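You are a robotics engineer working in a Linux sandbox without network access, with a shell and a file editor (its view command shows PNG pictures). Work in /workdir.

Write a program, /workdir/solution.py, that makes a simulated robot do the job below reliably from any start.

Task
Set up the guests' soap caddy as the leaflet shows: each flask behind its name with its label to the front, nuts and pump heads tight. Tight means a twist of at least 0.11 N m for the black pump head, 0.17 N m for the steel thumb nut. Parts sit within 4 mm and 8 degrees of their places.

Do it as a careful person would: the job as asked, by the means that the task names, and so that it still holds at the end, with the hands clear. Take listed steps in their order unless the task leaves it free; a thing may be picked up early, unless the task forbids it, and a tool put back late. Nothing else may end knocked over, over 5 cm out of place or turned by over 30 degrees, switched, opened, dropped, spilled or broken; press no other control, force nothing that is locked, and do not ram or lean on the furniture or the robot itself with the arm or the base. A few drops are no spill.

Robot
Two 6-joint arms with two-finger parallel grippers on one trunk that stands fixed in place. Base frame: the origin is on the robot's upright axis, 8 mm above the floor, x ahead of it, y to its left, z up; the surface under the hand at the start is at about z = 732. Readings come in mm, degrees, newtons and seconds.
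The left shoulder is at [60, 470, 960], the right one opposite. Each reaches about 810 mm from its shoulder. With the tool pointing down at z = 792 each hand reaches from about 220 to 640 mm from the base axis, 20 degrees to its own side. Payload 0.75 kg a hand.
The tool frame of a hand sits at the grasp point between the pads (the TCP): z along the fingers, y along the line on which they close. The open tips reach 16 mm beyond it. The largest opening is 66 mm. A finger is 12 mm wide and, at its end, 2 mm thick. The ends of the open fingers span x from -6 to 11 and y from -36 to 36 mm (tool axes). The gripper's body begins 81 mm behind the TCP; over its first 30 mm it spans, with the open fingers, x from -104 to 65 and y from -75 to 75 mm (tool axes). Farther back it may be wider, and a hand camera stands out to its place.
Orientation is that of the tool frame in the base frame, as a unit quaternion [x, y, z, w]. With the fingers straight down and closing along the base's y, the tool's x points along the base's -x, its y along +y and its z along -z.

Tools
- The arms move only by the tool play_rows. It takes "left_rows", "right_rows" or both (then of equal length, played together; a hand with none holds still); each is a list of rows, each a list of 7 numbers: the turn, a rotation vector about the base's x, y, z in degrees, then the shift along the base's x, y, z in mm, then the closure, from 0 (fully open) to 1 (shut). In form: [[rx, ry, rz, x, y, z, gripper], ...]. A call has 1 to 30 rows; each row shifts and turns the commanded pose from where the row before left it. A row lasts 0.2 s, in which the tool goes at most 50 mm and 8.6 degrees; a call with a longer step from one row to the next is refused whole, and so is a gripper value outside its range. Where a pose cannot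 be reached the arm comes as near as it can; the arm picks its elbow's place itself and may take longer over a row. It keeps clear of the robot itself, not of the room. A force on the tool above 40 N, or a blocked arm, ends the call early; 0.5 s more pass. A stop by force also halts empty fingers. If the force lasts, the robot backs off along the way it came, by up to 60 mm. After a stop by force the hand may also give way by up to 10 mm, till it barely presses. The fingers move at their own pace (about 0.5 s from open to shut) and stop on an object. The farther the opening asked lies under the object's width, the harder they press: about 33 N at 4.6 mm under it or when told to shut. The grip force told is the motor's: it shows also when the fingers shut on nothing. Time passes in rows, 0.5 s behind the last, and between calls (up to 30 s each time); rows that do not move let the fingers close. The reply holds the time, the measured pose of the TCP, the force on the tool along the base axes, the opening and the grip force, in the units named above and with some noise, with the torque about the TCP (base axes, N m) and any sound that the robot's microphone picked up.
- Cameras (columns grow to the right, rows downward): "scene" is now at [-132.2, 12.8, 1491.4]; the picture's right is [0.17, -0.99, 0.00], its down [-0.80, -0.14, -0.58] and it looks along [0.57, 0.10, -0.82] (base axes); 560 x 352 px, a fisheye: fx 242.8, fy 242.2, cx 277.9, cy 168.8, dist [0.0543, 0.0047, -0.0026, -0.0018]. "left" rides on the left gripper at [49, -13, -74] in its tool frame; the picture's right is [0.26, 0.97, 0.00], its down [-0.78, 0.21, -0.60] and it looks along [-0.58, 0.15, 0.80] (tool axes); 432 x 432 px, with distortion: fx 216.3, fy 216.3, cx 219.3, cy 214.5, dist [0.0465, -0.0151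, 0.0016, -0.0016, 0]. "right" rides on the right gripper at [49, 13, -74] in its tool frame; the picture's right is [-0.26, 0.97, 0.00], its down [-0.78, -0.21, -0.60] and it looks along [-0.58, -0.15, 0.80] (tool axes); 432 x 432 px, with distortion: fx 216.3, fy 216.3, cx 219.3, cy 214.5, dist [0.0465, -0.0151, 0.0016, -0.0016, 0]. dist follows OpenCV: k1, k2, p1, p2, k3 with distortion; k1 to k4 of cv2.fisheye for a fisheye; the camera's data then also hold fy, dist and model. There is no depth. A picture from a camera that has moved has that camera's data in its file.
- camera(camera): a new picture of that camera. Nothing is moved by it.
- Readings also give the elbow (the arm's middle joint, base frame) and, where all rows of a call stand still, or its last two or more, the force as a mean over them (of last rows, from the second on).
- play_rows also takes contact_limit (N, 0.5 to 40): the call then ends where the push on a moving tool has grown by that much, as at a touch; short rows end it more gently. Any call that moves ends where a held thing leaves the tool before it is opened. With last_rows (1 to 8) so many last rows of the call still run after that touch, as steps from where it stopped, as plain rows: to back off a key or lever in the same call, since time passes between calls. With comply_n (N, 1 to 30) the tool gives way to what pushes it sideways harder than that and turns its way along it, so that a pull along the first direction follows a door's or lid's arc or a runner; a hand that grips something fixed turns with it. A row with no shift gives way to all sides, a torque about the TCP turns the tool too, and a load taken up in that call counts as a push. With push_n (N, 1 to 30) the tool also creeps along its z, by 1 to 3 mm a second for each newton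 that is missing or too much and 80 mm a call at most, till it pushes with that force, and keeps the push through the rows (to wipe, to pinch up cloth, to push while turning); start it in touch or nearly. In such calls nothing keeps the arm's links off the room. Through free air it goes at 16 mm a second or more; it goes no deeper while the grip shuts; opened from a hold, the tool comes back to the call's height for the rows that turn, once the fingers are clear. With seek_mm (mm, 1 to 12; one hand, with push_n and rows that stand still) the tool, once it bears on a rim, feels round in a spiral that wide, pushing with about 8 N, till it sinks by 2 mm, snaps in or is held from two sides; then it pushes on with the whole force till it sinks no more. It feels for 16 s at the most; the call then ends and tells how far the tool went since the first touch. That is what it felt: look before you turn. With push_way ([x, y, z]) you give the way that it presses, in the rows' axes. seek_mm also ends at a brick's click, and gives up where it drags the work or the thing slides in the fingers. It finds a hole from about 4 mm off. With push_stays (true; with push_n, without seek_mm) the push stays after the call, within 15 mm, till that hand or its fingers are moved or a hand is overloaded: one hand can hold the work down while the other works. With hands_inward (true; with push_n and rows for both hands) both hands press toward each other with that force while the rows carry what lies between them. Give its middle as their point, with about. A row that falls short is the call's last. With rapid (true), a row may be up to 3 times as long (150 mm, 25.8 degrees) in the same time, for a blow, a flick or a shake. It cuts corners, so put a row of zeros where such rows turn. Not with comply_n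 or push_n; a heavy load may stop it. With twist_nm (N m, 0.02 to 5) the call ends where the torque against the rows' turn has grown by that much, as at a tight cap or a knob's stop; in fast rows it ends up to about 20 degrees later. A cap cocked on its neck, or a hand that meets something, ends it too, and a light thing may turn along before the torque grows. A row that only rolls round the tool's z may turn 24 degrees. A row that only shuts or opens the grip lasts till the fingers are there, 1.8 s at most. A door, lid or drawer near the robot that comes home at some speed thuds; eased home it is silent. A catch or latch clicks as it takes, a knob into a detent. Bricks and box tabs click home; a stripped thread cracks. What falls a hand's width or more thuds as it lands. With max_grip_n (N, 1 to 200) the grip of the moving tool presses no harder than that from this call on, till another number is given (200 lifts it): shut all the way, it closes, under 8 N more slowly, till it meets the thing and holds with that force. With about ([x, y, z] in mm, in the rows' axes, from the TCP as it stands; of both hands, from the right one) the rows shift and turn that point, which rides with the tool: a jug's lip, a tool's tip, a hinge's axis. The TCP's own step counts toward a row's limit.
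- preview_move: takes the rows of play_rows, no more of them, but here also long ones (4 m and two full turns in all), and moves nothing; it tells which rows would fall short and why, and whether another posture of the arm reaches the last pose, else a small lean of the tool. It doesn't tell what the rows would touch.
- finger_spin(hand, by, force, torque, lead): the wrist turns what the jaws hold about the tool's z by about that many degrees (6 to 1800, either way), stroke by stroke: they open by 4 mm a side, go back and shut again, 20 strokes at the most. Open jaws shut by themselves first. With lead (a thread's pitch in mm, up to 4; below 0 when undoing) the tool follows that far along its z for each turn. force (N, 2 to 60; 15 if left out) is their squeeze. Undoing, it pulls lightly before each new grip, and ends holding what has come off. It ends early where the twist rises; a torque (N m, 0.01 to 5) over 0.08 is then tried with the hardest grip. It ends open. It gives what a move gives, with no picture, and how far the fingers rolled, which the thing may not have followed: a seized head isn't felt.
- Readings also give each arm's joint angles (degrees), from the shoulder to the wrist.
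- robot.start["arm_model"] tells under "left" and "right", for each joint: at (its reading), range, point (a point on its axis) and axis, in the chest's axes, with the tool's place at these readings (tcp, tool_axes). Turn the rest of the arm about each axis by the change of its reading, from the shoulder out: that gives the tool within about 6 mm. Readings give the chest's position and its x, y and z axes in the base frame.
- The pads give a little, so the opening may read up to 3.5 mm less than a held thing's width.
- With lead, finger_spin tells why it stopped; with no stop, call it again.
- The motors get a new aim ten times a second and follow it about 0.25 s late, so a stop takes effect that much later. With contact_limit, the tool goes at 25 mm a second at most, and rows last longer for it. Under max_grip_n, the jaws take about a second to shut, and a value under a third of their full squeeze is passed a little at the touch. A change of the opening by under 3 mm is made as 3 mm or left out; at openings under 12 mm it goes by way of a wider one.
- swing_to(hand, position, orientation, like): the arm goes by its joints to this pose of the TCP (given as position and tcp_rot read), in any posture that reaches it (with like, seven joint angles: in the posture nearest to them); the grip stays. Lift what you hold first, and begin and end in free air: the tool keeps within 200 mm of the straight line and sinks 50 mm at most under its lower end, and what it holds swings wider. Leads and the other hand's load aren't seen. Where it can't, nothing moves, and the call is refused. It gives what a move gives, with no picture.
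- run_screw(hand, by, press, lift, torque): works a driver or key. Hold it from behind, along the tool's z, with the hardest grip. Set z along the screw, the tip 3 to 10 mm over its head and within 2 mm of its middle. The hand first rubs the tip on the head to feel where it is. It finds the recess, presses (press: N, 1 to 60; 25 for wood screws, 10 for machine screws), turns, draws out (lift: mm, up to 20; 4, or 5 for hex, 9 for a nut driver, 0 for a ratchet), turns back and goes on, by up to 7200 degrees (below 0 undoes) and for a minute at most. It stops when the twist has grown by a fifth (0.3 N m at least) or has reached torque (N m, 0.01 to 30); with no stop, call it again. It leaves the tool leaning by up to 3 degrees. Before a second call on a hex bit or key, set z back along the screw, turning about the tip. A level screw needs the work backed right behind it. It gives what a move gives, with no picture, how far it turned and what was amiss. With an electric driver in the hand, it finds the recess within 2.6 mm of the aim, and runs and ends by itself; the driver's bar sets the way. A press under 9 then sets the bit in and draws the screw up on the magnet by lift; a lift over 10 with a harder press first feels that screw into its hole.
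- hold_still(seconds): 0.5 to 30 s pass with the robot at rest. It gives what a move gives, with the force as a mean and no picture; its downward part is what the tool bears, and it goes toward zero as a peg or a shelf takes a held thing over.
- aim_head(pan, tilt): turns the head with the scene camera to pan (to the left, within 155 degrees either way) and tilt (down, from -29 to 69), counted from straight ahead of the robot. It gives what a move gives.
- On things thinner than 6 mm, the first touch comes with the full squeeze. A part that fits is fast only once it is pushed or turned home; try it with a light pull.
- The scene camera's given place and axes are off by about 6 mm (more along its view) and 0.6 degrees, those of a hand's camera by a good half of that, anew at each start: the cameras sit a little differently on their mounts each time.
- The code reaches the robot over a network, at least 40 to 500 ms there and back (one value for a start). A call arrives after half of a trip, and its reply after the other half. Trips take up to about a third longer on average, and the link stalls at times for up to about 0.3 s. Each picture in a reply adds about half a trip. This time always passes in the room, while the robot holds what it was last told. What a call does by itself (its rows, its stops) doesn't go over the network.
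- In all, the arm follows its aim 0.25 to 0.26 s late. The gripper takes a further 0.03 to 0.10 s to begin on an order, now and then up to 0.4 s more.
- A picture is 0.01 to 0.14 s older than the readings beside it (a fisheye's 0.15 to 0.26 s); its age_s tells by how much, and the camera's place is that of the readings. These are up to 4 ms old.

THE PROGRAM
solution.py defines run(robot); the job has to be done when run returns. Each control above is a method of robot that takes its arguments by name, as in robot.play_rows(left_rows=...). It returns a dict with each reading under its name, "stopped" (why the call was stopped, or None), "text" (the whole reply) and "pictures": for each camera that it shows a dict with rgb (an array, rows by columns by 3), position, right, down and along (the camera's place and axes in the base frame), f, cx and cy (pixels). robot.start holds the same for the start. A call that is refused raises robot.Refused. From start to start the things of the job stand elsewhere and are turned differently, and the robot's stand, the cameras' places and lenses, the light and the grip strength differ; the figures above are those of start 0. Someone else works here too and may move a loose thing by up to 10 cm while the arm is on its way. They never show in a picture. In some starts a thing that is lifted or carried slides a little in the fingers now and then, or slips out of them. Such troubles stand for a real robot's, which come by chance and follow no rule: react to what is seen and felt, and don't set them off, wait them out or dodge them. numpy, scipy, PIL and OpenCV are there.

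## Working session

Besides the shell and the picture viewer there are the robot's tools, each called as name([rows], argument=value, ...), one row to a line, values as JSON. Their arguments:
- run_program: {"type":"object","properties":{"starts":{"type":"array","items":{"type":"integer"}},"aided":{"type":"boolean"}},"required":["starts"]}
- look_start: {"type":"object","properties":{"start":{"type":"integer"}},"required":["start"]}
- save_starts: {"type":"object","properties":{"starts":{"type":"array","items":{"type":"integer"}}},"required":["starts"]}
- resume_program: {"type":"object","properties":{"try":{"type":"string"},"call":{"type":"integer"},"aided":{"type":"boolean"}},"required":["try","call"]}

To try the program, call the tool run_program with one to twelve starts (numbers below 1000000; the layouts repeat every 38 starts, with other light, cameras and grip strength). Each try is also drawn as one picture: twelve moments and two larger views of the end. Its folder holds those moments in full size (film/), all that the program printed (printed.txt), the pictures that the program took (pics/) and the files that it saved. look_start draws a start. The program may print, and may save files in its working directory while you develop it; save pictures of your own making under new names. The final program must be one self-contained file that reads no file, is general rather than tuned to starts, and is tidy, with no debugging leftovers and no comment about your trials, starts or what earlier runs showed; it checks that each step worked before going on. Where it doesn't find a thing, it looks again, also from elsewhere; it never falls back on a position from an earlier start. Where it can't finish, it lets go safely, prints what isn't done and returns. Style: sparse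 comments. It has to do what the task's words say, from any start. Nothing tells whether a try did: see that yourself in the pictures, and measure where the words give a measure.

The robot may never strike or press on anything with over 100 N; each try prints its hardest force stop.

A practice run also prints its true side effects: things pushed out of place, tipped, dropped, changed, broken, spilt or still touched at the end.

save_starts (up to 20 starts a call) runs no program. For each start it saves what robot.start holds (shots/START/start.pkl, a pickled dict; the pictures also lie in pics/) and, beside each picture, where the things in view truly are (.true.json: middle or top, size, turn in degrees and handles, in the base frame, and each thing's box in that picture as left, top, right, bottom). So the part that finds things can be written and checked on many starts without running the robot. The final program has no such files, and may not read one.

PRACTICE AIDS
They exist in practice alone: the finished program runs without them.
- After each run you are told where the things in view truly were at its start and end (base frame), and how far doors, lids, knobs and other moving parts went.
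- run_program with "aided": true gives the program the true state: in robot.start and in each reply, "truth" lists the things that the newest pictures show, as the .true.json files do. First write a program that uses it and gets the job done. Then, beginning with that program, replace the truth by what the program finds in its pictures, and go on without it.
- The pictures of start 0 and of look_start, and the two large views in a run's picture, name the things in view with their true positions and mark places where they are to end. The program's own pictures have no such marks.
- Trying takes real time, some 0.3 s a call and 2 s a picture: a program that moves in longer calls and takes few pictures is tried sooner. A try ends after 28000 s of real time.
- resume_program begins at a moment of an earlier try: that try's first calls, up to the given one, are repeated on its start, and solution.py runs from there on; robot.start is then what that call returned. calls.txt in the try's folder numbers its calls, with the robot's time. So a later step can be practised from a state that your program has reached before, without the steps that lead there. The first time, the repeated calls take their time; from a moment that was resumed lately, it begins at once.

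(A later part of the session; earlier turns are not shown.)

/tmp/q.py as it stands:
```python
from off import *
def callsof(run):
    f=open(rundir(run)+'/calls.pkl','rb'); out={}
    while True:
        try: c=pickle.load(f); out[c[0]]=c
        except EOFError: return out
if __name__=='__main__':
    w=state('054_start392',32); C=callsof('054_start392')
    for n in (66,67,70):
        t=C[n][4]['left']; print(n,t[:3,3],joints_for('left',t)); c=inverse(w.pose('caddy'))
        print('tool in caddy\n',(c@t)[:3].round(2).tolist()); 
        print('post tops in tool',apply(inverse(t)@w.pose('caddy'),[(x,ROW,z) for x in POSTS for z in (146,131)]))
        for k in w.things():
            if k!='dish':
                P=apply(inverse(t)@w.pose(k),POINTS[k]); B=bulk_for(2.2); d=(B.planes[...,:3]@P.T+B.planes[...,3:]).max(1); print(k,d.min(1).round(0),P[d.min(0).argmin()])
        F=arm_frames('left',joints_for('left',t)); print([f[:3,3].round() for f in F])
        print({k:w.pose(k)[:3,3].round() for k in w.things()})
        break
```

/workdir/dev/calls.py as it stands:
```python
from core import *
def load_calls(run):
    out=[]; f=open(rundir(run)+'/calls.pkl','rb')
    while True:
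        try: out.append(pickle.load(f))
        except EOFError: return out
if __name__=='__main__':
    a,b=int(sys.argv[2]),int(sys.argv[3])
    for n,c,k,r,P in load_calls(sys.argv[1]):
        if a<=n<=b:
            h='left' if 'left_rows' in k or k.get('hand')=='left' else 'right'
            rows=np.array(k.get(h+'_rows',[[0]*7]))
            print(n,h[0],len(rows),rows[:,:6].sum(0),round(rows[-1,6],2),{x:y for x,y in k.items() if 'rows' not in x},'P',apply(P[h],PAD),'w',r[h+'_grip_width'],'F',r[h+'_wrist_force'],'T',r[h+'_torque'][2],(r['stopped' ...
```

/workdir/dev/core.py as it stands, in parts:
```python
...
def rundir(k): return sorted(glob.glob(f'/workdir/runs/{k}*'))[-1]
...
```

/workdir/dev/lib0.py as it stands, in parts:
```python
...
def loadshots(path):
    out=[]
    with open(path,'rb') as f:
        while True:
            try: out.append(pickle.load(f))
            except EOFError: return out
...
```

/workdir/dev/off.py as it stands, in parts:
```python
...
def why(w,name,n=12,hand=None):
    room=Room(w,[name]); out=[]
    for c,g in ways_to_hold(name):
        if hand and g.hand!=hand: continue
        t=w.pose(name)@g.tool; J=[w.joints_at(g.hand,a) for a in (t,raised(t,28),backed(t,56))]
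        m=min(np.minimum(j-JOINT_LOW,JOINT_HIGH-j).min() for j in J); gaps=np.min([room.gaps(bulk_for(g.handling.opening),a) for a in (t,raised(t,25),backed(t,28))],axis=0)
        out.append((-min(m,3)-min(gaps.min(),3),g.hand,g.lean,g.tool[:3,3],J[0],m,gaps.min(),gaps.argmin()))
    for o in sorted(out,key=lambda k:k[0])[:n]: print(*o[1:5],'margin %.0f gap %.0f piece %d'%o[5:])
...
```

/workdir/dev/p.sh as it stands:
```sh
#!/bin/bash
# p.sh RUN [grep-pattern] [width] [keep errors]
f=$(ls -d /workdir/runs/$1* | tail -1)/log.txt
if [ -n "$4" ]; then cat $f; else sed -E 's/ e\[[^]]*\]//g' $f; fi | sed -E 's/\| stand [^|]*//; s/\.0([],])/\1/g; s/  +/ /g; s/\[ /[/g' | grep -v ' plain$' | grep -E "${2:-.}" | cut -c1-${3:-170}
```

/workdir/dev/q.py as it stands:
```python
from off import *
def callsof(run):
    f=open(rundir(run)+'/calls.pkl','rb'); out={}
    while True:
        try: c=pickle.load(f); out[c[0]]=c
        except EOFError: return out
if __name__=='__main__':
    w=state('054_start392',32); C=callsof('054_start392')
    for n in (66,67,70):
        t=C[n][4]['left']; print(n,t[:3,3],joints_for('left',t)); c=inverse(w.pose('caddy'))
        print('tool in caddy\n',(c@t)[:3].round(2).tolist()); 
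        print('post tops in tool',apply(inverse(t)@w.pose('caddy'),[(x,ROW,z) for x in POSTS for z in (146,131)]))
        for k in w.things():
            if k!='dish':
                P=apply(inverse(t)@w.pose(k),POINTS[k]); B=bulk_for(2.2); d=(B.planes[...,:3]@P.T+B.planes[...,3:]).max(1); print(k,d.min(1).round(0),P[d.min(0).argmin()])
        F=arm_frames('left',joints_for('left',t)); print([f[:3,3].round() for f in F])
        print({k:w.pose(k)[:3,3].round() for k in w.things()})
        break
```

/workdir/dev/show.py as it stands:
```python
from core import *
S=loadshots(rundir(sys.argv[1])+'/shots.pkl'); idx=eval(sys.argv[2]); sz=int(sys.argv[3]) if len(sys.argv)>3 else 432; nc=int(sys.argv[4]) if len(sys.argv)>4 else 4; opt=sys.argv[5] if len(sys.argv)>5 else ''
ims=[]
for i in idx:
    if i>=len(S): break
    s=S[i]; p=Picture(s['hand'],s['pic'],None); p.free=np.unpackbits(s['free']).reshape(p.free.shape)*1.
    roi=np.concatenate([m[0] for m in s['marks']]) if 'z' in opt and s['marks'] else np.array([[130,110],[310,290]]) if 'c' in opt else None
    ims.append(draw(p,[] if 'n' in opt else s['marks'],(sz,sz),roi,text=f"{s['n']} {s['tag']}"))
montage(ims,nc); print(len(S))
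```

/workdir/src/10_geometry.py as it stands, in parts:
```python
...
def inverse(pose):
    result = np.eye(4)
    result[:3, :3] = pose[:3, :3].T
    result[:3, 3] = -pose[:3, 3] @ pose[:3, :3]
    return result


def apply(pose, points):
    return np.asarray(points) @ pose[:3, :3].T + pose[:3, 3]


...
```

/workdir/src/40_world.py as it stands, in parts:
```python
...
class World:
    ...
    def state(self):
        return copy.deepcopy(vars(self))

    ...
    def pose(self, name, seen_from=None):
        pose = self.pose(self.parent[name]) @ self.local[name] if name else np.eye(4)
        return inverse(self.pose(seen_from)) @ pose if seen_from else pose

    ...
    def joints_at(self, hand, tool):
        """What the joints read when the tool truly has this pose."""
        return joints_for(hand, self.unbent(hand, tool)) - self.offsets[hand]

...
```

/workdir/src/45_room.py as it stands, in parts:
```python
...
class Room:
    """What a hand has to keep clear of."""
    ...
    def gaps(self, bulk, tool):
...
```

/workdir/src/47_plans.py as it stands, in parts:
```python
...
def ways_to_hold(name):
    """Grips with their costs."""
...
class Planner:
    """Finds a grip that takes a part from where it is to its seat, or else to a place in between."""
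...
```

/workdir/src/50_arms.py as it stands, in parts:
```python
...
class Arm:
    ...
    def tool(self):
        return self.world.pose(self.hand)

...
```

```bash
cd /workdir/dev; python3 show.py 057_start386 "[181,184,185,187,188,189]" 400 3 x; python3 calls.py 057_start386 952 961 | cut -c1-170; cat > q2.py <<'E'
from q import *
S=loadshots(rundir('057_start386')+'/shots.pkl')
for i in range(184,196):
    print(i,[(np.round(t['centre']),t['yaw']) for t in S[i]['truth'] if 'stand' in t['name']])
P=S[187]['poses']; print(apply(inverse(P['stand'])@P['third pump'],[(0,0,45),(0,0,0),(0,0,-98)]))
P=S[188]['poses']; print(apply(inverse(P['stand'])@P['third pump'],[(0,0,45),(0,0,0),(0,0,-98)]))
E
python3 q2.py
```

```text
212
953 r 3 [ -0.2  -0.1   0.5  13.3   4.4 -13.2] 0.33 {} P [ 441.6 -441.   764.8] w 44.0 F [-4.4, 1.1, 3.5] T -0.01 
954 r 3 [ 0.   0.8 -0.5 -1.6 -1.1 -2. ] 0.33 {} P [ 440.1 -442.   762.2] w 44.0 F [-4.4, 0.5, 3.6] T 0.04 
955 r 3 [0. 0. 0. 0. 0. 0.] 1.0 {} P [ 440.2 -442.2  762. ] w 31.1 F [-4.8, 0.2, 4.1] T 0.07 
956 r 11 [ -0.1   0.1  -0.    5.5 -24.9   5.9] 1.0 {} P [ 445.1 -463.9  767.4] w 31.1 F [-4.4, 2.9, 2.6] T 0.06 
957 r 9 [-0.2 -1.7 -0.7  2.4 -1.6 40.7] 1.0 {} P [ 450.1 -468.1  799.4] w 31.1 F [5.4, -0.5, -6.1] T 0.05 
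959 r 30 [-46.2 -47.9  96.2  96.9 109.9 237.3] 1.0 {} P [ 531.3 -362.5 1024.8] w 31.1 F [-7.8, 1.0, -4.3] T -0.16 
960 r 25 [ -7.  -79.2 100.8 -49.6 268.3  -8.9] 1.0 {} P [ 485.7 -102.6 1017.7] w 31.1 F [1.0, -0.5, 1.8] T 0.13 
184 [(array([ 470., -350.,  806.]), -71.0)]
185 [(array([ 470., -350.,  806.]), -71.0)]
186 [(array([ 470., -350.,  806.]), -71.0)]
187 [(array([ 470., -350.,  806.]), -71.0)]
188 [(array([ 479., -375.,  806.]), -73.0)]
189 [(array([ 495., -175.,  849.]), 64.0)]
190 [(array([ 483., -182.,  847.]), 49.0)]
191 [(array([ 482., -182.,  847.]), 48.0)]
192 [(array([ 461., -185.,  844.]), 29.0)]
193 [(array([ 443., -181.,  849.]), 16.0)]
194 [(array([ 441., -182.,  843.]), 10.0)]
195 [(array([ 441., -181.,  843.]), 10.0)]
[[-78.2  88.4  10.2]
 [-79.   43.9  17.4]
 [-80.5 -52.8  33.1]]
[[-106.    88.2   49.2]
 [-107.1   43.9   56.9]
 [-109.5  -52.6   73.7]]
```

View /workdir/pics/m.png

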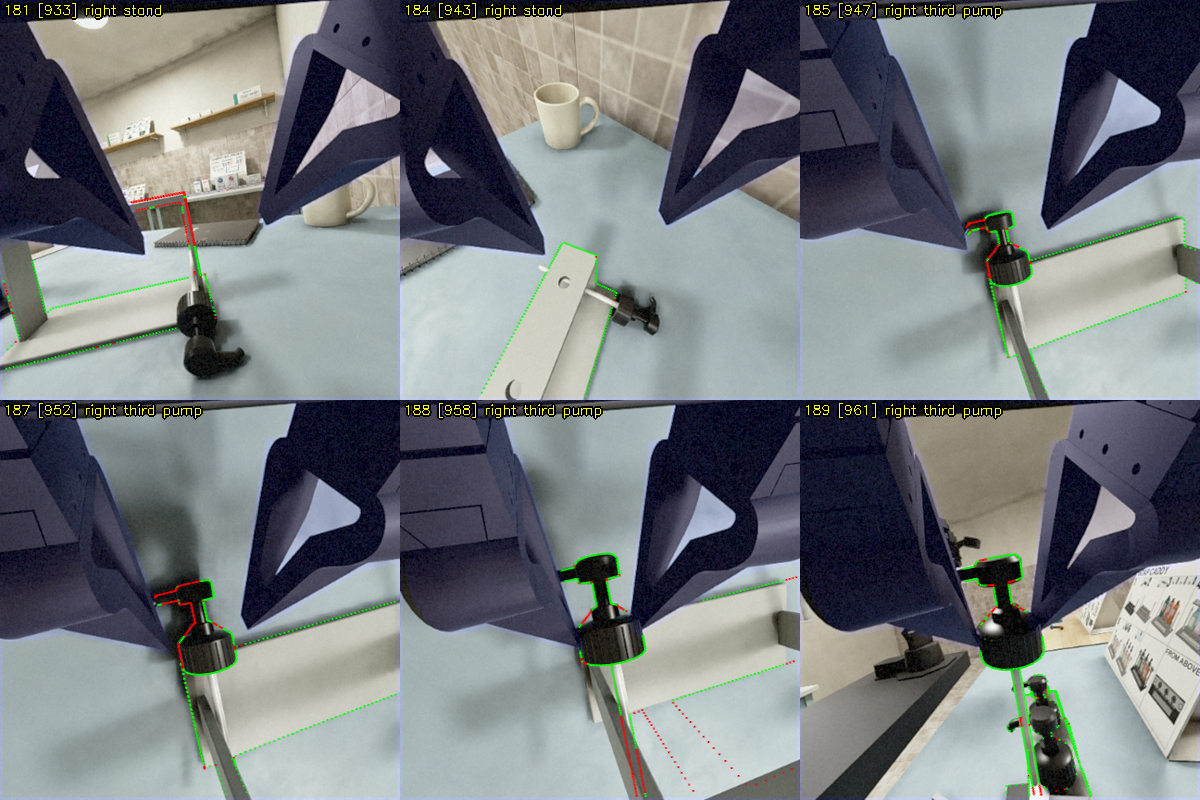

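```bash
cd /workdir/dev; cat > q2.py <<'E'
from q import *
w=state('057_start413',218); name='plate'
pl=Planner(w,name); print(w.pose(name)[:3,3],[(round(e.cost,1),e.aside[:3,3]) for e in pl.exits],len(pl.first))
why(w,name,10)
room=Room(w,[name])
for c,g in ways_to_hold(name):
    if g.handling.width==37 and g.tool[2,3]<17:
        t=w.pose(name)@g.tool
        if t[0,2]<-0.1: print(g.hand,g.lean,t[:3,3],w.joints_at(g.hand,t).round(),room.gaps(bulk_for(56),t).round())
E
python3 q2.py | cut -c1-170 | head -40; ./p.sh 057_start395 . 190 e | grep -B5 'Setback' | cut -c1-170;  ./p.sh 057_start417 . 190 e | grep -B5 'Setback' | cut -c1-170; ./p.sh 057_start387 . 190 e | grep -B3 'Setback' | cut -c1-170
```

```text
[199.3 -10.7 750.1] [(1.2, array([60.,  0.,  3.])), (1.2, array([58. , 15.5,  3. ])), (1.2, array([ 58. , -15.5,   3. ])), (1.4, array([58.9, 34. ,  3. ]))] 0
left 30 [-31.   -1.   17.4] [-64.9  55.   62.7 -29.5  69.8 116.5] margin 12 gap 7 piece 5
right 30 [-31.   -1.   17.4] [  63.6   50.3   72.6   15.6   80.9 -141.1] margin 17 gap 7 piece 5
left 30 [-31.   -1.   21.2] [-64.9  54.5  62.7 -29.5  70.1 116.3] margin 12 gap 7 piece 6
right 30 [-31.   -1.   21.2] [  63.6   49.9   72.7   15.6   81.3 -141. ] margin 17 gap 7 piece 6
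left 20 [-31.    0.6  17.1] [-68.4  52.3  64.9 -19.9  65.4 109.7] margin 15 gap 1 piece 7
right 20 [-31.    0.6  17.1] [  66.4   44.8   80.6   10.2   70.2 -137.8] margin 22 gap 1 piece 7
left 20 [-31.    0.6  20.9] [-68.4  51.9  65.  -19.8  65.7 109.5] margin 15 gap 0 piece 7
right 20 [-31.    0.6  20.9] [  66.4   44.4   80.6   10.1   70.6 -137.7] margin 23 gap 0 piece 7
left -10 [-31.   -4.8  18.9] [-71.3  50.7  65.8  -9.7  63.2 -77.6] margin 16 gap -1 piece 10
right -10 [-31.   -4.8  18.9] [68.7 40.6 86.6  3.8 60.8 46.8] margin 26 gap -1 piece 10
left 10 [205.7 -41.1 766.4] [-72.  51.  66.  -9.  62. 102.] [ 5.  9. 40. 27. 37.  6. -3. -8.  9. 13. 14.]
right 10 [205.7 -41.1 766.4] [  70.   40.   88.    3.   60. -132.] [ 5.  9. 40. 27. 37.  6. -3. -8.  9. 13. 14.]
left -10 [212.3 -39.2 765.2] [-71.  51.  66. -10.  63. -78.] [ 5.  9. 40. 12.  1.  9. 20. 17.  6.  2. -1.]
right -10 [212.3 -39.2 765.2] [69. 41. 87.  4. 60. 47.] [ 5.  9. 40. 12.  1.  9. 20. 17.  6.  2. -1.]
left -20 [213.5 -38.9 764.8] [-68.  53.  64. -20.  66. -70.] [12. 20. 40. -8.  8.  8. 20. 28.  7.  7.  6.]
right -20 [213.5 -38.9 764.8] [66. 46. 79. 10. 71. 41.] [12. 20. 40. -8.  8.  8. 20. 28.  7.  7.  6.]
left -30 [214.4 -38.6 763.9] [-64.  56.  62. -30.  70. -63.] [ 21.  24.  23. -16.  17.   8.  18.  35.   8.   8.  16.]
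right -30 [214.4 -38.6 763.9] [63. 51. 71. 16. 82. 38.] [ 21.  24.  23. -16.  17.   8.  18.  35.   8.   8.  16.]
left 10 [188.9  18.6 766.4] [-72.  40.  88. -11.  52. 105.] [  2.   6.  40.  25.  25.   1.  -4. -10.   6.   1.  -1.]
right 10 [188.9  18.6 766.4] [  74.   49.   71.    3.   68. -127.] [  2.   6.  40.  25.  25.   1.  -4. -10.   6.   1.  -1.]
left -10 [195.5  20.5 765.2] [-71.  40.  88. -11.  52. -74.] [  2.   6.  40.  23.   2.   8.   7.   5.   2.  -4. -10.]
right -10 [195.5  20.5 765.2] [73. 50. 69.  4. 68. 52.] [  2.   6.  40.  23.   2.   8.   7.   5.   2.  -4. -10.]
left -20 [196.7  20.8 764.8] [-67.  42.  86. -22.  56. -64.] [ 4. 10. 40.  7.  5.  8.  8. 12.  2. -5. -5.]
right -20 [196.7  20.8 764.8] [70. 55. 61. 11. 79. 48.] [ 4. 10. 40.  7.  5.  8.  8. 12.  2. -5. -5.]
left -30 [197.7  21.1 763.9] [-63.  45.  84. -32.  61. -55.] [10. 18. 39. -4.  8.  8.  8. 21.  1. -3.  1.]
right -30 [197.7  21.1 763.9] [67. 62. 50. 17. 90. 46.] [10. 18. 39. -4.  8.  8.  8. 21.  1. -3.  1.]
#107 [438] left whole 0.50/1657/2.9 | first 0.71/456/3.9 | plate 0.64/402/3.7 e[178.5 6.6 -3.2 -4.6]
 [442] stroke first nut l0 w23.0 FIRM 36/14 sum 2309 Tz 0.15 g27 y[-21] F [-3. -0. 1.] pad [-1.6 0. 13.3]
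#108 [445] left whole 0.57/2189/2.9 | plate 0.75/548/2.2 | first 0.59/282/2.8 e[-21.1 6.7 -3.4 0.4]
#109 [446] right stand 0.64/231/1.4 | first 0.00/0/0.0 e[-21.1 6.7 -3.4 0.5]
 [446] left first nut [-0.1 0. 0.7 0.3 0.2 -2.2]
Setback at the left thumb nut: the first nut does not sit right
--
#124 [498] left whole 0.48/1682/3.6 | first 0.68/465/3.9 | plate 0.71/398/4.6 e[179.5 8.4 -2.9 -3.4]
 [503] stroke first nut l0 w22.4 FIRM 36/14 sum 2454 Tz 0.16 g27 y[-19] F [-17. 13. 4.] pad [-1.1 -2.6 17.2]
#125 [506] left whole 0.58/2184/2.3 | plate 0.74/544/1.7 | first 0.62/288/2.6 e[-17.4 7.6 -3.6 1.2]
#126 [507] right stand 0.66/214/0.6 | first 0.00/0/0.0 e[-17.4 7.6 -3.6 1.3]
 [507] left first nut [-0.1 0. 2.1 0.3 0.2 -2.5]
Setback at the left thumb nut: the first nut does not sit right
--
 [568] stroke second nut r30 w22.8 60/60 sum 60 Tz 0.05 g27 y[-75] F [-7. -9. 0.] pad [-0.9 3.7 16.3]
#150 [573] right whole 0.46/1719/2.2 | plate 0.75/250/2.1 | second 0.58/258/2.2 e[74.3 7.3 -5.3 -0.9]
 [577] stroke second nut r38 w22.8 112/112 sum 172 Tz 0.08 g27 y[37] F [-12. -12. 2.] pad [1.1 1.8 14.6]
 [586] stroke second nut r38 w22.8 113/112 sum 285 Tz 0.13 g27 y[149] F [-8. -11. 0.] pad [-1.9 2. 15.3]
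#151 [589] right whole 0.40/2054/2.6 | second 0.66/387/2.8 | plate 0.74/259/4.2 e[179.5 8.8 -3.6 -2.7]
Setback at the right thumb nut: the hand does not get to the second nut
 [417] stroke second nut r38 w22.7 60/60 sum 60 Tz 0.14 g26 y[87] F [-7. -12. -0.] pad [-1.4 -5.4 17.1]
#111 [420] right whole 0.36/1035/1.9 | second 0.60/381/2.8 | plate 0.77/249/7.6 e[-179.9 6.6 0.1 -2.4]
 [423] stroke second nut r38 w23.0 75/75 sum 135 Tz 0.13 g25 y[162] F [-12. -14. 2.] pad [-0.9 -0.3 14.7]
 [427] stroke second nut r38 w22.7 75/75 sum 210 Tz 0.16 g26 y[-120] F [-4. -9. -2.] pad [-1. -1.2 16.5]
#112 [430] right whole 0.33/1035/4.0 | second 0.58/388/3.3 | plate 0.17/244/3.1 e[179.2 8. -2.1 -2.4]
Setback at the left thumb nut: the plate is not where it was
#214 [1081] left whole 0.67/1280/2.1 | plate 0.74/401/1.7 | first 0.72/296/2.0 e[-0.4 3.8 5.5 -0.1]
 [1088] stroke first pump l30 w30.4 45/45 sum 138 Tz 0.16 g33 y[131] F [-12. 6. 2.] pad [-0.4 -0.1 14.7]
#215 [1093] left whole 0.62/2454/0.9 | plate 0.74/587/0.6 | first 0.63/273/1.6 e[1.8 3.8 6.1 0.4]
Setback at the pump head on the orange flask: the left hand cannot reach so far
```

```bash
cd /workdir; ls; wc -l src/*.py; ls dev; ls runs | tail -12
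```

```text
dev
pics
runs
shots
solution.py
src
src_052
src_054
src_old1
src_old2
src_old3
src_old4
src_old5
start0
   143 src/10_geometry.py
    98 src/20_solids.py
   101 src/25_parts.py
   191 src/30_pictures.py
   148 src/40_world.py
   112 src/45_room.py
   257 src/47_plans.py
   114 src/48_search.py
   315 src/50_arms.py
   161 src/60_finder.py
   272 src/70_skills.py
   194 src/80_job.py
  2106 total
__pycache__
ba0.py
build.py
calls.py
core.py
core_old.py
e1.py
e2.py
e3.py
e4.py
e5.py
ed.py
fr.py
g_all.py
g_caddy.py
g_caddy2.py
g_finger.py
g_lines.py
g_mount.py
g_nut.py
g_parts.py
harness.py
lay.py
lib0.py
mkdev.sh
mont.py
o.txt
o1.txt
o2.txt
off.py
p.sh
par.sh
poses.pkl
q.py
q2.py
shapes.py
show.py
sv.py
sv2.py
t1.py
t2.py
t3.py
t4.py
t5.py
t6.py
t7.py
t8.py
t9.py
t_det.py
t_dish.py
t_dish2.py
t_f2.py
t_find.py
t_inn.py
t_jump.py
t_lab.py
t_ly.py
t_mnt.py
t_noz.py
t_nut.py
t_p.py
t_plan.py
t_plan2.py
t_pp.py
t_pp2.py
t_pv.py
t_pv2.py
t_rng.py
t_slip.py
t_slip2.py
t_slip3.py
t_tau.py
t_tone.py
tab.py
variants.py
x_nut.py
x_tight.py
x_tight2.py
x_tight3.py
zoom.py
054_start396
054_start398
054_start399
055_start393
057_start386
057_start387
057_start395
057_start397
057_start412
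057_start413
057_start415
057_start417
```

```bash
cd /workdir; cat src/10_geometry.py src/20_solids.py src/25_parts.py
```

```text
"""Sets up the soap caddy: drip dish, flasks, lock plate, thumb nuts, pump heads.

Solid models of the parts are fitted to the edges in the pictures. One Kalman filter holds the
places of the parts and the errors of arms and cameras, and the hands are steered by it.
Lengths are in mm, angles in degrees, poses are 4 x 4 matrices.
"""
import copy
import functools
import itertools
from collections import Counter, namedtuple

import cv2
import numpy as np
from scipy.sparse.csgraph import dijkstra
from scipy.spatial import ConvexHull, cKDTree
from scipy.spatial.transform import Rotation

HANDS = ("left", "right")
RAD = np.pi / 180
BLOCKED = 1e3
norm = np.linalg.norm


# ---------------------------------------------------------------- poses and kinematics

def vec(*numbers):
    return np.array(numbers, float)


UP = vec(0, 0, 1)
DOWNWARD = np.diag([-1.0, 1.0, -1.0, 1.0])


def unit(v):
    return v / (norm(v, axis=-1, keepdims=True) + 1e-12)


def wrap(angle, period=360):
    return (angle + period / 2) % period - period / 2


def shift(*xyz):
    pose = np.eye(4)
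    pose[:3, 3] = np.ravel(xyz)
    return pose


def turn(*rotvec):
    pose = np.eye(4)
    pose[:3, :3] = cv2.Rodrigues(np.ravel(rotvec) * RAD)[0]
    return pose


def spin(angle):
    return turn(0, 0, angle)


def inverse(pose):
    result = np.eye(4)
    result[:3, :3] = pose[:3, :3].T
    result[:3, 3] = -pose[:3, 3] @ pose[:3, :3]
    return result


def apply(pose, points):
    return np.asarray(points) @ pose[:3, :3].T + pose[:3, 3]


def rotvec_of(pose):
    return Rotation.from_matrix(pose[:3, :3]).as_rotvec(degrees=True)


def heading(v):
    return np.arctan2(v[1], v[0]) / RAD


def yaw_of(pose):
    return heading(pose[:3, 0])


def tilt_of(pose):
    return np.arccos(np.clip(pose[2, 2], -1, 1)) / RAD


def nudged(pose, step):
    """The pose turned about its own origin by step[:3] and shifted by step[3:], in outer axes."""
    result = turn(step[:3]) @ pose
    result[:3, 3] = pose[:3, 3] + step[3:]
    return result


def step_between(start, end):
    return np.r_[rotvec_of(end[:3, :3] @ start[:3, :3].T), end[:3, 3] - start[:3, 3]]


def raised(pose, height):
    return shift(0, 0, height) @ pose


def twists(origin, axes=np.eye(3)):
    """Base-frame twists of turns about the axes through the origin and of shifts along them."""
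    result = np.zeros((6, 6))
    result[:3, :3] = axes * RAD
    result[3:, :3] = np.cross(origin, axes.T).T * RAD
    result[3:, 3:] = axes
    return result


SHOULDER = {"left": vec(60, 470, 960), "right": vec(60, -470, 960)}
SIDE = {"left": 1, "right": -1}
UPPER_ARM, FOREARM, FULL_SPAN, HAND_LENGTH, ELBOW_BEND = 305.9, 300.0, 602, 199.7, 11.3
JOINT_LOW, JOINT_HIGH = vec(-150, -95, 32, -165, 15, -167), vec(150, 67, 165, 165, 121, 167)


def joints_for(hand, pose):
    """The six joint angles (signs as on the right arm) for one or many tool poses, or the nearest to them."""
    wrist = pose[..., :3, 3] - pose[..., :3, 2] * HAND_LENGTH - SHOULDER[hand]
    (x, y, z), rows = wrist.T, pose[..., :3, :3].T.swapaxes(0, 1)
    span = np.clip(norm(wrist, axis=-1), 60, UPPER_ARM + FOREARM - 0.1)
    waist, slope = np.arctan2(y, x), np.arctan2(np.hypot(x, y), z)
    upper = slope - np.arccos((UPPER_ARM ** 2 + span ** 2 - FOREARM ** 2) / (2 * UPPER_ARM * span))
    fore = slope + np.arccos((FOREARM ** 2 + span ** 2 - UPPER_ARM ** 2) / (2 * FOREARM * span))
    outward, across = np.cos(waist) * rows[0] + np.sin(waist) * rows[1], np.cos(waist) * rows[1] - np.sin(waist) * rows[0]
    under, along = np.cos(fore) * outward - np.sin(fore) * rows[2], np.sin(fore) * outward + np.cos(fore) * rows[2]
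    return np.array([waist, upper - ELBOW_BEND * RAD, fore - upper + ELBOW_BEND * RAD, np.arctan2(across[2], under[2]),
                     np.arccos(np.clip(along[2], -1, 1)), np.arctan2(along[1], -along[0])]).T / RAD


def arm_frames(hand, q):
    """Frames of the six joints, then the tool's."""
    waist = shift(SHOULDER[hand]) @ spin(q[0])
    upper = waist @ turn(0, q[1] + ELBOW_BEND, 0)
    elbow = upper @ shift(0, 0, UPPER_ARM) @ turn(0, q[2] - ELBOW_BEND, 0)
    fore = elbow @ shift(0, 0, FOREARM) @ spin(q[3])
    wrist = fore @ turn(0, q[4], 0)
    roll = wrist @ spin(q[5])
    return waist, upper, elbow, fore, wrist, roll, roll @ shift(0, 0, HAND_LENGTH)


def joint_twists(frames):
    axes = np.array([frame[:3, k] for frame, k in zip(frames, (2, 1, 1, 2, 1, 2))])
    points = np.array([frame[:3, 3] for frame in frames[:6]])
    return np.hstack([axes, np.cross(points, axes)]).T * RAD
# ---------------------------------------------------------------- solid models

# Brightness range against the table's, then blueness and greenness.
FINISH = {
    "table": (0.6, 1.1, 0, 0),
    "black": (0.0, 0.15, 0, 0),
    "black top": (0.16, 0.5, 0, 0),
    "steel": (0.3, 2.0, -0.2, 0),
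    "silver": (0.3, 2.0, -0.2, 0),
    "knurl": (0.2, 0.59, -0.1, 0),
    "post": (0.2, 0.59, 0, 0),
    "grey": (0.55, 1.6, -0.2, 0),
    "label": (0.7, 1.6, -0.3, 0),
    "paper": (1.11, 2.0, -0.2, 0),
    "teal": (0.1, 0.58, 0.5, 0.35),
    "pink": (0.3, 1.0, -0.5, -0.25),
    "orange": (0.3, 1.0, -1.0, 0),
}
FINISHES = list(FINISH)
TONES = np.array(list(FINISH.values()))
# Weights of brightness, blueness and greenness, and a bias.
TINTS = {"black": (-4, 0, 0, 2.2), "bare": (1.5, 15, 0, 0.1),
         "teal": (0, 0, 12.5, -0.75), "pink": (0, 6, -25, -0.25), "orange": (0, -5, 7.5, -1.6)}


class Solid:
    """A convex body, less some convex holes that open to its outside."""

    def __init__(self, points, finish="black", holes=(), drawn=True, top=None):
        self.points, self.holes, self.drawn = np.asarray(points, float), holes, drawn
        self.finish, self.top = FINISHES.index(finish), FINISHES.index(top or finish)
        hull = ConvexHull(self.points)
        self.planes = np.unique(hull.equations.round(5), axis=0)
        self.middle = (self.points.min(0) + self.points.max(0)) / 2
        self.radius = norm(self.points - self.middle, axis=1).max()
        face, corner = np.nonzero(hull.neighbors > np.arange(len(hull.neighbors))[:, None])
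        sides = hull.equations[np.c_[face, hull.neighbors[face, corner]]]
        ends = np.c_[hull.simplices[face, (corner + 1) % 3], hull.simplices[face, (corner + 2) % 3]]
        bend = np.sum(sides[:, 0, :3] * sides[:, 1, :3], axis=1)
        real = bend < 0.9999
        self.sides, self.ends, self.sharp = sides[real], self.points[ends[real]], bend[real] < 0.6

    def edges(self, eye):
        facing = self.sides[..., :3] @ eye + self.sides[..., 3] > 0
        seen = (facing[:, 0] != facing[:, 1]) | (self.sharp & facing[:, 0])
        return np.concatenate([self.ends[seen]] + [hole.ends[hole.sharp] for hole in self.holes])

    def passage(self, eye, rays):
        """Where rays enter and leave, and through which faces."""
        slope = rays @ self.planes[:, :3].T
        reach = -(self.planes[:, :3] @ eye + self.planes[:, 3]) / (slope + 1e-12)
        entries, exits = np.where(slope < 0, reach, 0), np.where(slope >= 0, reach, np.inf)
        return entries.max(1), exits.min(1), entries.argmax(1), exits.argmin(1)

    def hit(self, eye, rays):
        """Distance along each ray, and the surface's normal there."""
        near, far, face, _ = self.passage(eye, rays)
        normal = self.planes[face, :3]
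        for hole in self.holes:
            start, end, _, wall = hole.passage(eye, rays)
            through = (start < near + 0.02) & (end > near)
            near[through], normal[through] = end[through], -hole.planes[wall[through], :3]
        return np.where(near < far - 0.02, near, np.inf), normal


def box(x, y, z):
    """Corner points; x and y are ranges or half widths."""
    return np.array(list(itertools.product(*[(-k, k) if np.isscalar(k) else k for k in (x, y, z)])), float)


def lathe(profile, x=0.0, y=0.0, sides=20):
    """Points of a body of revolution from (radius, height) pairs."""
    angles = np.arange(sides) * 2 * np.pi / sides
    grow = 2 / (1 + np.cos(np.pi / sides))
    return np.array([(x + grow * r * np.cos(a), y + grow * r * np.sin(a), z) for r, z in profile for a in angles])


def rounded(half_x, half_y, profile):
    """Points of a rectangle that is widened by (radius, height) pairs."""
    return np.array([(sx * (half_x + r * np.cos(a)), sy * (half_y + r * np.sin(a)), z)
                     for r, z in profile for a in np.linspace(0, np.pi / 2, 4) for sx in (-1, 1) for sy in (-1, 1)])


def cast(bodies, eye, rays):
    """For rays from the eye into (solids, pose) bodies: distance, finish and number of the body hit."""
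    depth, finish, owner = np.full(len(rays), np.inf), np.zeros(len(rays), int), np.full(len(rays), -1)
    for number, (solids, pose) in enumerate(bodies):
        local_eye, local_rays = apply(inverse(pose), eye), rays @ pose[:3, :3]
        for solid in solids:
            offset = solid.middle - local_eye
            close = np.nonzero((local_rays @ offset) ** 2 > offset @ offset - solid.radius ** 2)[0]
            if len(close):
                reach, normal = solid.hit(local_eye, local_rays[close])
                nearer = reach < depth[close]
                close = close[nearer]
                depth[close], owner[close] = reach[nearer], number
                finish[close] = np.where(normal[nearer] @ pose[2, :3] > 0.8, solid.top, solid.finish)
    return depth, finish, owner
# ---------------------------------------------------------------- the parts
# In each part's own frame x runs along its length, -y is its front and z is up.

COLOURS = ("teal", "pink", "orange")
FLASKS = tuple(colour + " flask" for colour in COLOURS)
NUTS = ("first nut", "second nut")
PUMPS = ("first pump", "second pump", "third pump")
SLOTS, POSTS, ROW = (-62, 0, 62), (-112, 112), 25.25
BASE, FLOOR, RIM_TOP, POCKET_TOP, POST_TOP, STUD_TOP = 8, 10, 15.5, 44.3, 131, 146
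FLASK_TOP, PLATE_TOP, NUT_TOP, REST_TOP, STAND_TOP = 142, 6, 16, 14, 114

# start: height at which it takes; angle: from there until it is snug; snug, firm: twists in N m that end a stroke.
Thread = namedtuple("Thread", "start pitch angle snug firm")
THREADS = {"nut": Thread(143, 1, 2180, 0.1, 0.25), "pump": Thread(134, 3, 720, 0.12, 0.2)}

# The leaflet's steps; within a step the order is free. yaws: the ways in which a part may face.
Task = namedtuple("Task", "title parts holder local yaws")
STEPS = [[Task("drip dish", ["dish"], "caddy", shift(0, -31.1, FLOOR), (0, 180))],
         [Task(flask, [flask], "caddy", shift(x, ROW, FLOOR), (0,)) for flask, x in zip(FLASKS, SLOTS)],
         [Task("lock plate", ["plate"], "caddy", shift(0, ROW, POST_TOP), (0, 180))],
         [Task(side + " thumb nut", NUTS, "caddy", shift(x, ROW, THREADS["nut"].start), range(0, 360, 30))
          for side, x in zip(HANDS, POSTS)],
         [Task("pump head on the " + flask, PUMPS, flask, shift(0, 0, THREADS["pump"].start), (3,)) for flask in FLASKS]]


def caddy_solids():
    def walls(outer, inner, height):
        return Solid(box(*outer, (1, height)), holes=[Solid(box(*inner, (1, height)))], top="black top")

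    solids = [Solid(box(126, 55, (0, BASE))), walls((89.5, (-54, -8)), (86.5, (-51, -11.3)), RIM_TOP)]
    for x, colour in zip(SLOTS, COLOURS):
        solids.append(walls(*[((x - k, x + k), (ROW - k, ROW + k)) for k in (26.6, 24.6)], POCKET_TOP))
        solids.append(Solid(box((x - 23.5, x + 23.5), (ROW - 26.8, ROW - 26.6), (36, 43.3)), colour, drawn=False))
    for x in POSTS:
        solids.append(Solid(lathe([(6.1, 1), (6.1, POST_TOP - 0.7)], x, ROW), "post", top="silver"))
        solids.append(Solid(lathe([(2.6, POST_TOP - 3), (2.6, STUD_TOP)], x, ROW, 12), "post", top="silver"))
    return solids


def flask_solids(colour):
    body = np.r_[rounded(16, 16, [(4.5, 0), (6.5, 3), (6.5, 111), (5.2, 115)]), rounded(8, 8, [(5, 121.5)])]
    return [Solid(body, colour),
            Solid(lathe([(11.9, 119), (11.9, FLASK_TOP - 0.3)]), colour),
            Solid(lathe([(9, FLASK_TOP - 3), (9, FLASK_TOP - 0.1)])),
            Solid(box(17.6, (-22.7, -20), (44, 100)), "label")]


def pump_solids():
    ring = lathe([(2.8, 0)], sides=8)[:, [0, 2, 1]]
    knee = ring + [0, -23.3, 42.3]
    return [Solid(lathe([(15.9, 0), (15.9, 14.2), (5, 24)])),
            Solid(lathe([(3.6, 22), (3.6, 39)], sides=10)),
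            Solid(lathe([(10.4, 37.3), (10.4, 46.2), (8.9, 47.7)])),
            Solid(np.r_[ring + [0, -5, 42.8], knee]),
            Solid(np.r_[knee, apply(turn(45, 0, 0), 0.85 * ring) + [0, -28.2, 38.6]]),
            Solid(lathe([(2.1, -98), (2.1, 0)], sides=8), "grey")]


def finger_solids():
    """The finger on the tool's +y side when the jaws are shut."""
    knuckle = box((-22.2, 20.3), (6, 24.8), (-39.8,))
    bulge = [(16.8 + 10.3 * np.cos(a), y, -49 + 10.3 * np.sin(a))
             for a in np.linspace(-np.pi / 2, np.pi / 4, 6) for y in (7.8, 26.2)]
    return [Solid(np.r_[box((-1, 8.6), (0.4, 0.6), (16.3,)), knuckle]),
            Solid(np.r_[knuckle, box((-27.8,), (7.8, 26.3), (-56.6,)), bulge], drawn=False),
            Solid(box((-17.9, 18.8), (7.8, 26.3), (-71.7, -56.6)), drawn=False)]


SHAPES = {
    "caddy": caddy_solids(),
    "dish": [Solid(rounded(80, 13, [(5, 13.2), (5, 13.5)]), "table", top="steel"),
             Solid(rounded(80, 13, [(4.95, 0), (4.95, 13.3)]), "table", drawn=False)],
    "plate": [Solid(box(124, 21.1, (0, PLATE_TOP)), "table", top="silver", holes=[
        Solid(lathe([(r, 0), (r, PLATE_TOP)], x)) for r, places in ((13.5, SLOTS), (3.7, POSTS)) for x in places])],
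    "rest": [Solid(box((x - 5, x + 5), 26, (0, REST_TOP - 0.5)), "table") for x in (-90, 90)]
    + [Solid(box(86, 6, (0, 4)), "table")],
    "stand": [Solid(box(95, 40, (0, 5)), "grey"), Solid(box(89, 15.3, (106, STAND_TOP)), "grey"),
              Solid(box((-89, -84), 15, (1, 108)), "grey"), Solid(box((84, 89), 15, (1, 108)), "grey")],
    "leaflet": [Solid(np.r_[box(210, (-96.5, -93), (3,)), box(210, (57, 60), (265,))], "paper"),
                Solid(np.r_[box(200, (-90, 96.5), (0,)), box(200, (55,), (250,))], "grey", drawn=False)],
    **{flask: flask_solids(colour) for flask, colour in zip(FLASKS, COLOURS)},
    **dict.fromkeys(NUTS, [Solid(lathe([(11.5, 5), (11.5, 14.4)]), "knurl"), Solid(lathe([(7.3, 0), (7.3, 5.5)]), "knurl"),
                           Solid(lathe([(11.5, 14.4), (10.3, NUT_TOP)]), "post", top="silver")]),
    **dict.fromkeys(PUMPS, pump_solids()),
}
LYING = {"pump": [shift(0, 0, 18) @ turn(0, 99, 0) @ spin(roll) for roll in (20, 160)],
         "flask": [shift(0, 0, 22.5) @ turn(0, 90, 0) @ spin(roll) for roll in range(0, 360, 90)]}
FINGERS = {side: [Solid(s.points * [1, side, 1], drawn=s.drawn) for s in finger_solids()] for side in (-1, 1)}
HAND = [Solid(box(22, 75, (-108, -79))), Solid(box((-38, 24), 27, (-130, -81))),
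        Solid(lathe([(44, -230), (44, -128)], sides=8)), Solid(box((-106, -35), 23, (-135, -100))),
        Solid(np.r_[box((20, 65), 28, (-111, -81)), box((42, 56), 22, (-72,))])]
LINK = [Solid(box(35, 35, (-30, 330)))]
PLATFORM = [Solid(box((-200, 175), 610, (770, 834)))]
CAMERA_MOUNT = {"left": shift(48.3, -12.55, -74.45) @ turn(-31.2, -23.98, 72.4),
                "right": shift(49.5, 13.3, -73.35) @ turn(-25.72, -33.3, 100.8)}
FULL_OPENING = 66
PAD = vec(3.5, 0, 8)


def finger_bodies(tool, opening):
    return [(solids, tool @ shift(0, side * opening / 2, 0)) for side, solids in FINGERS.items()]
```

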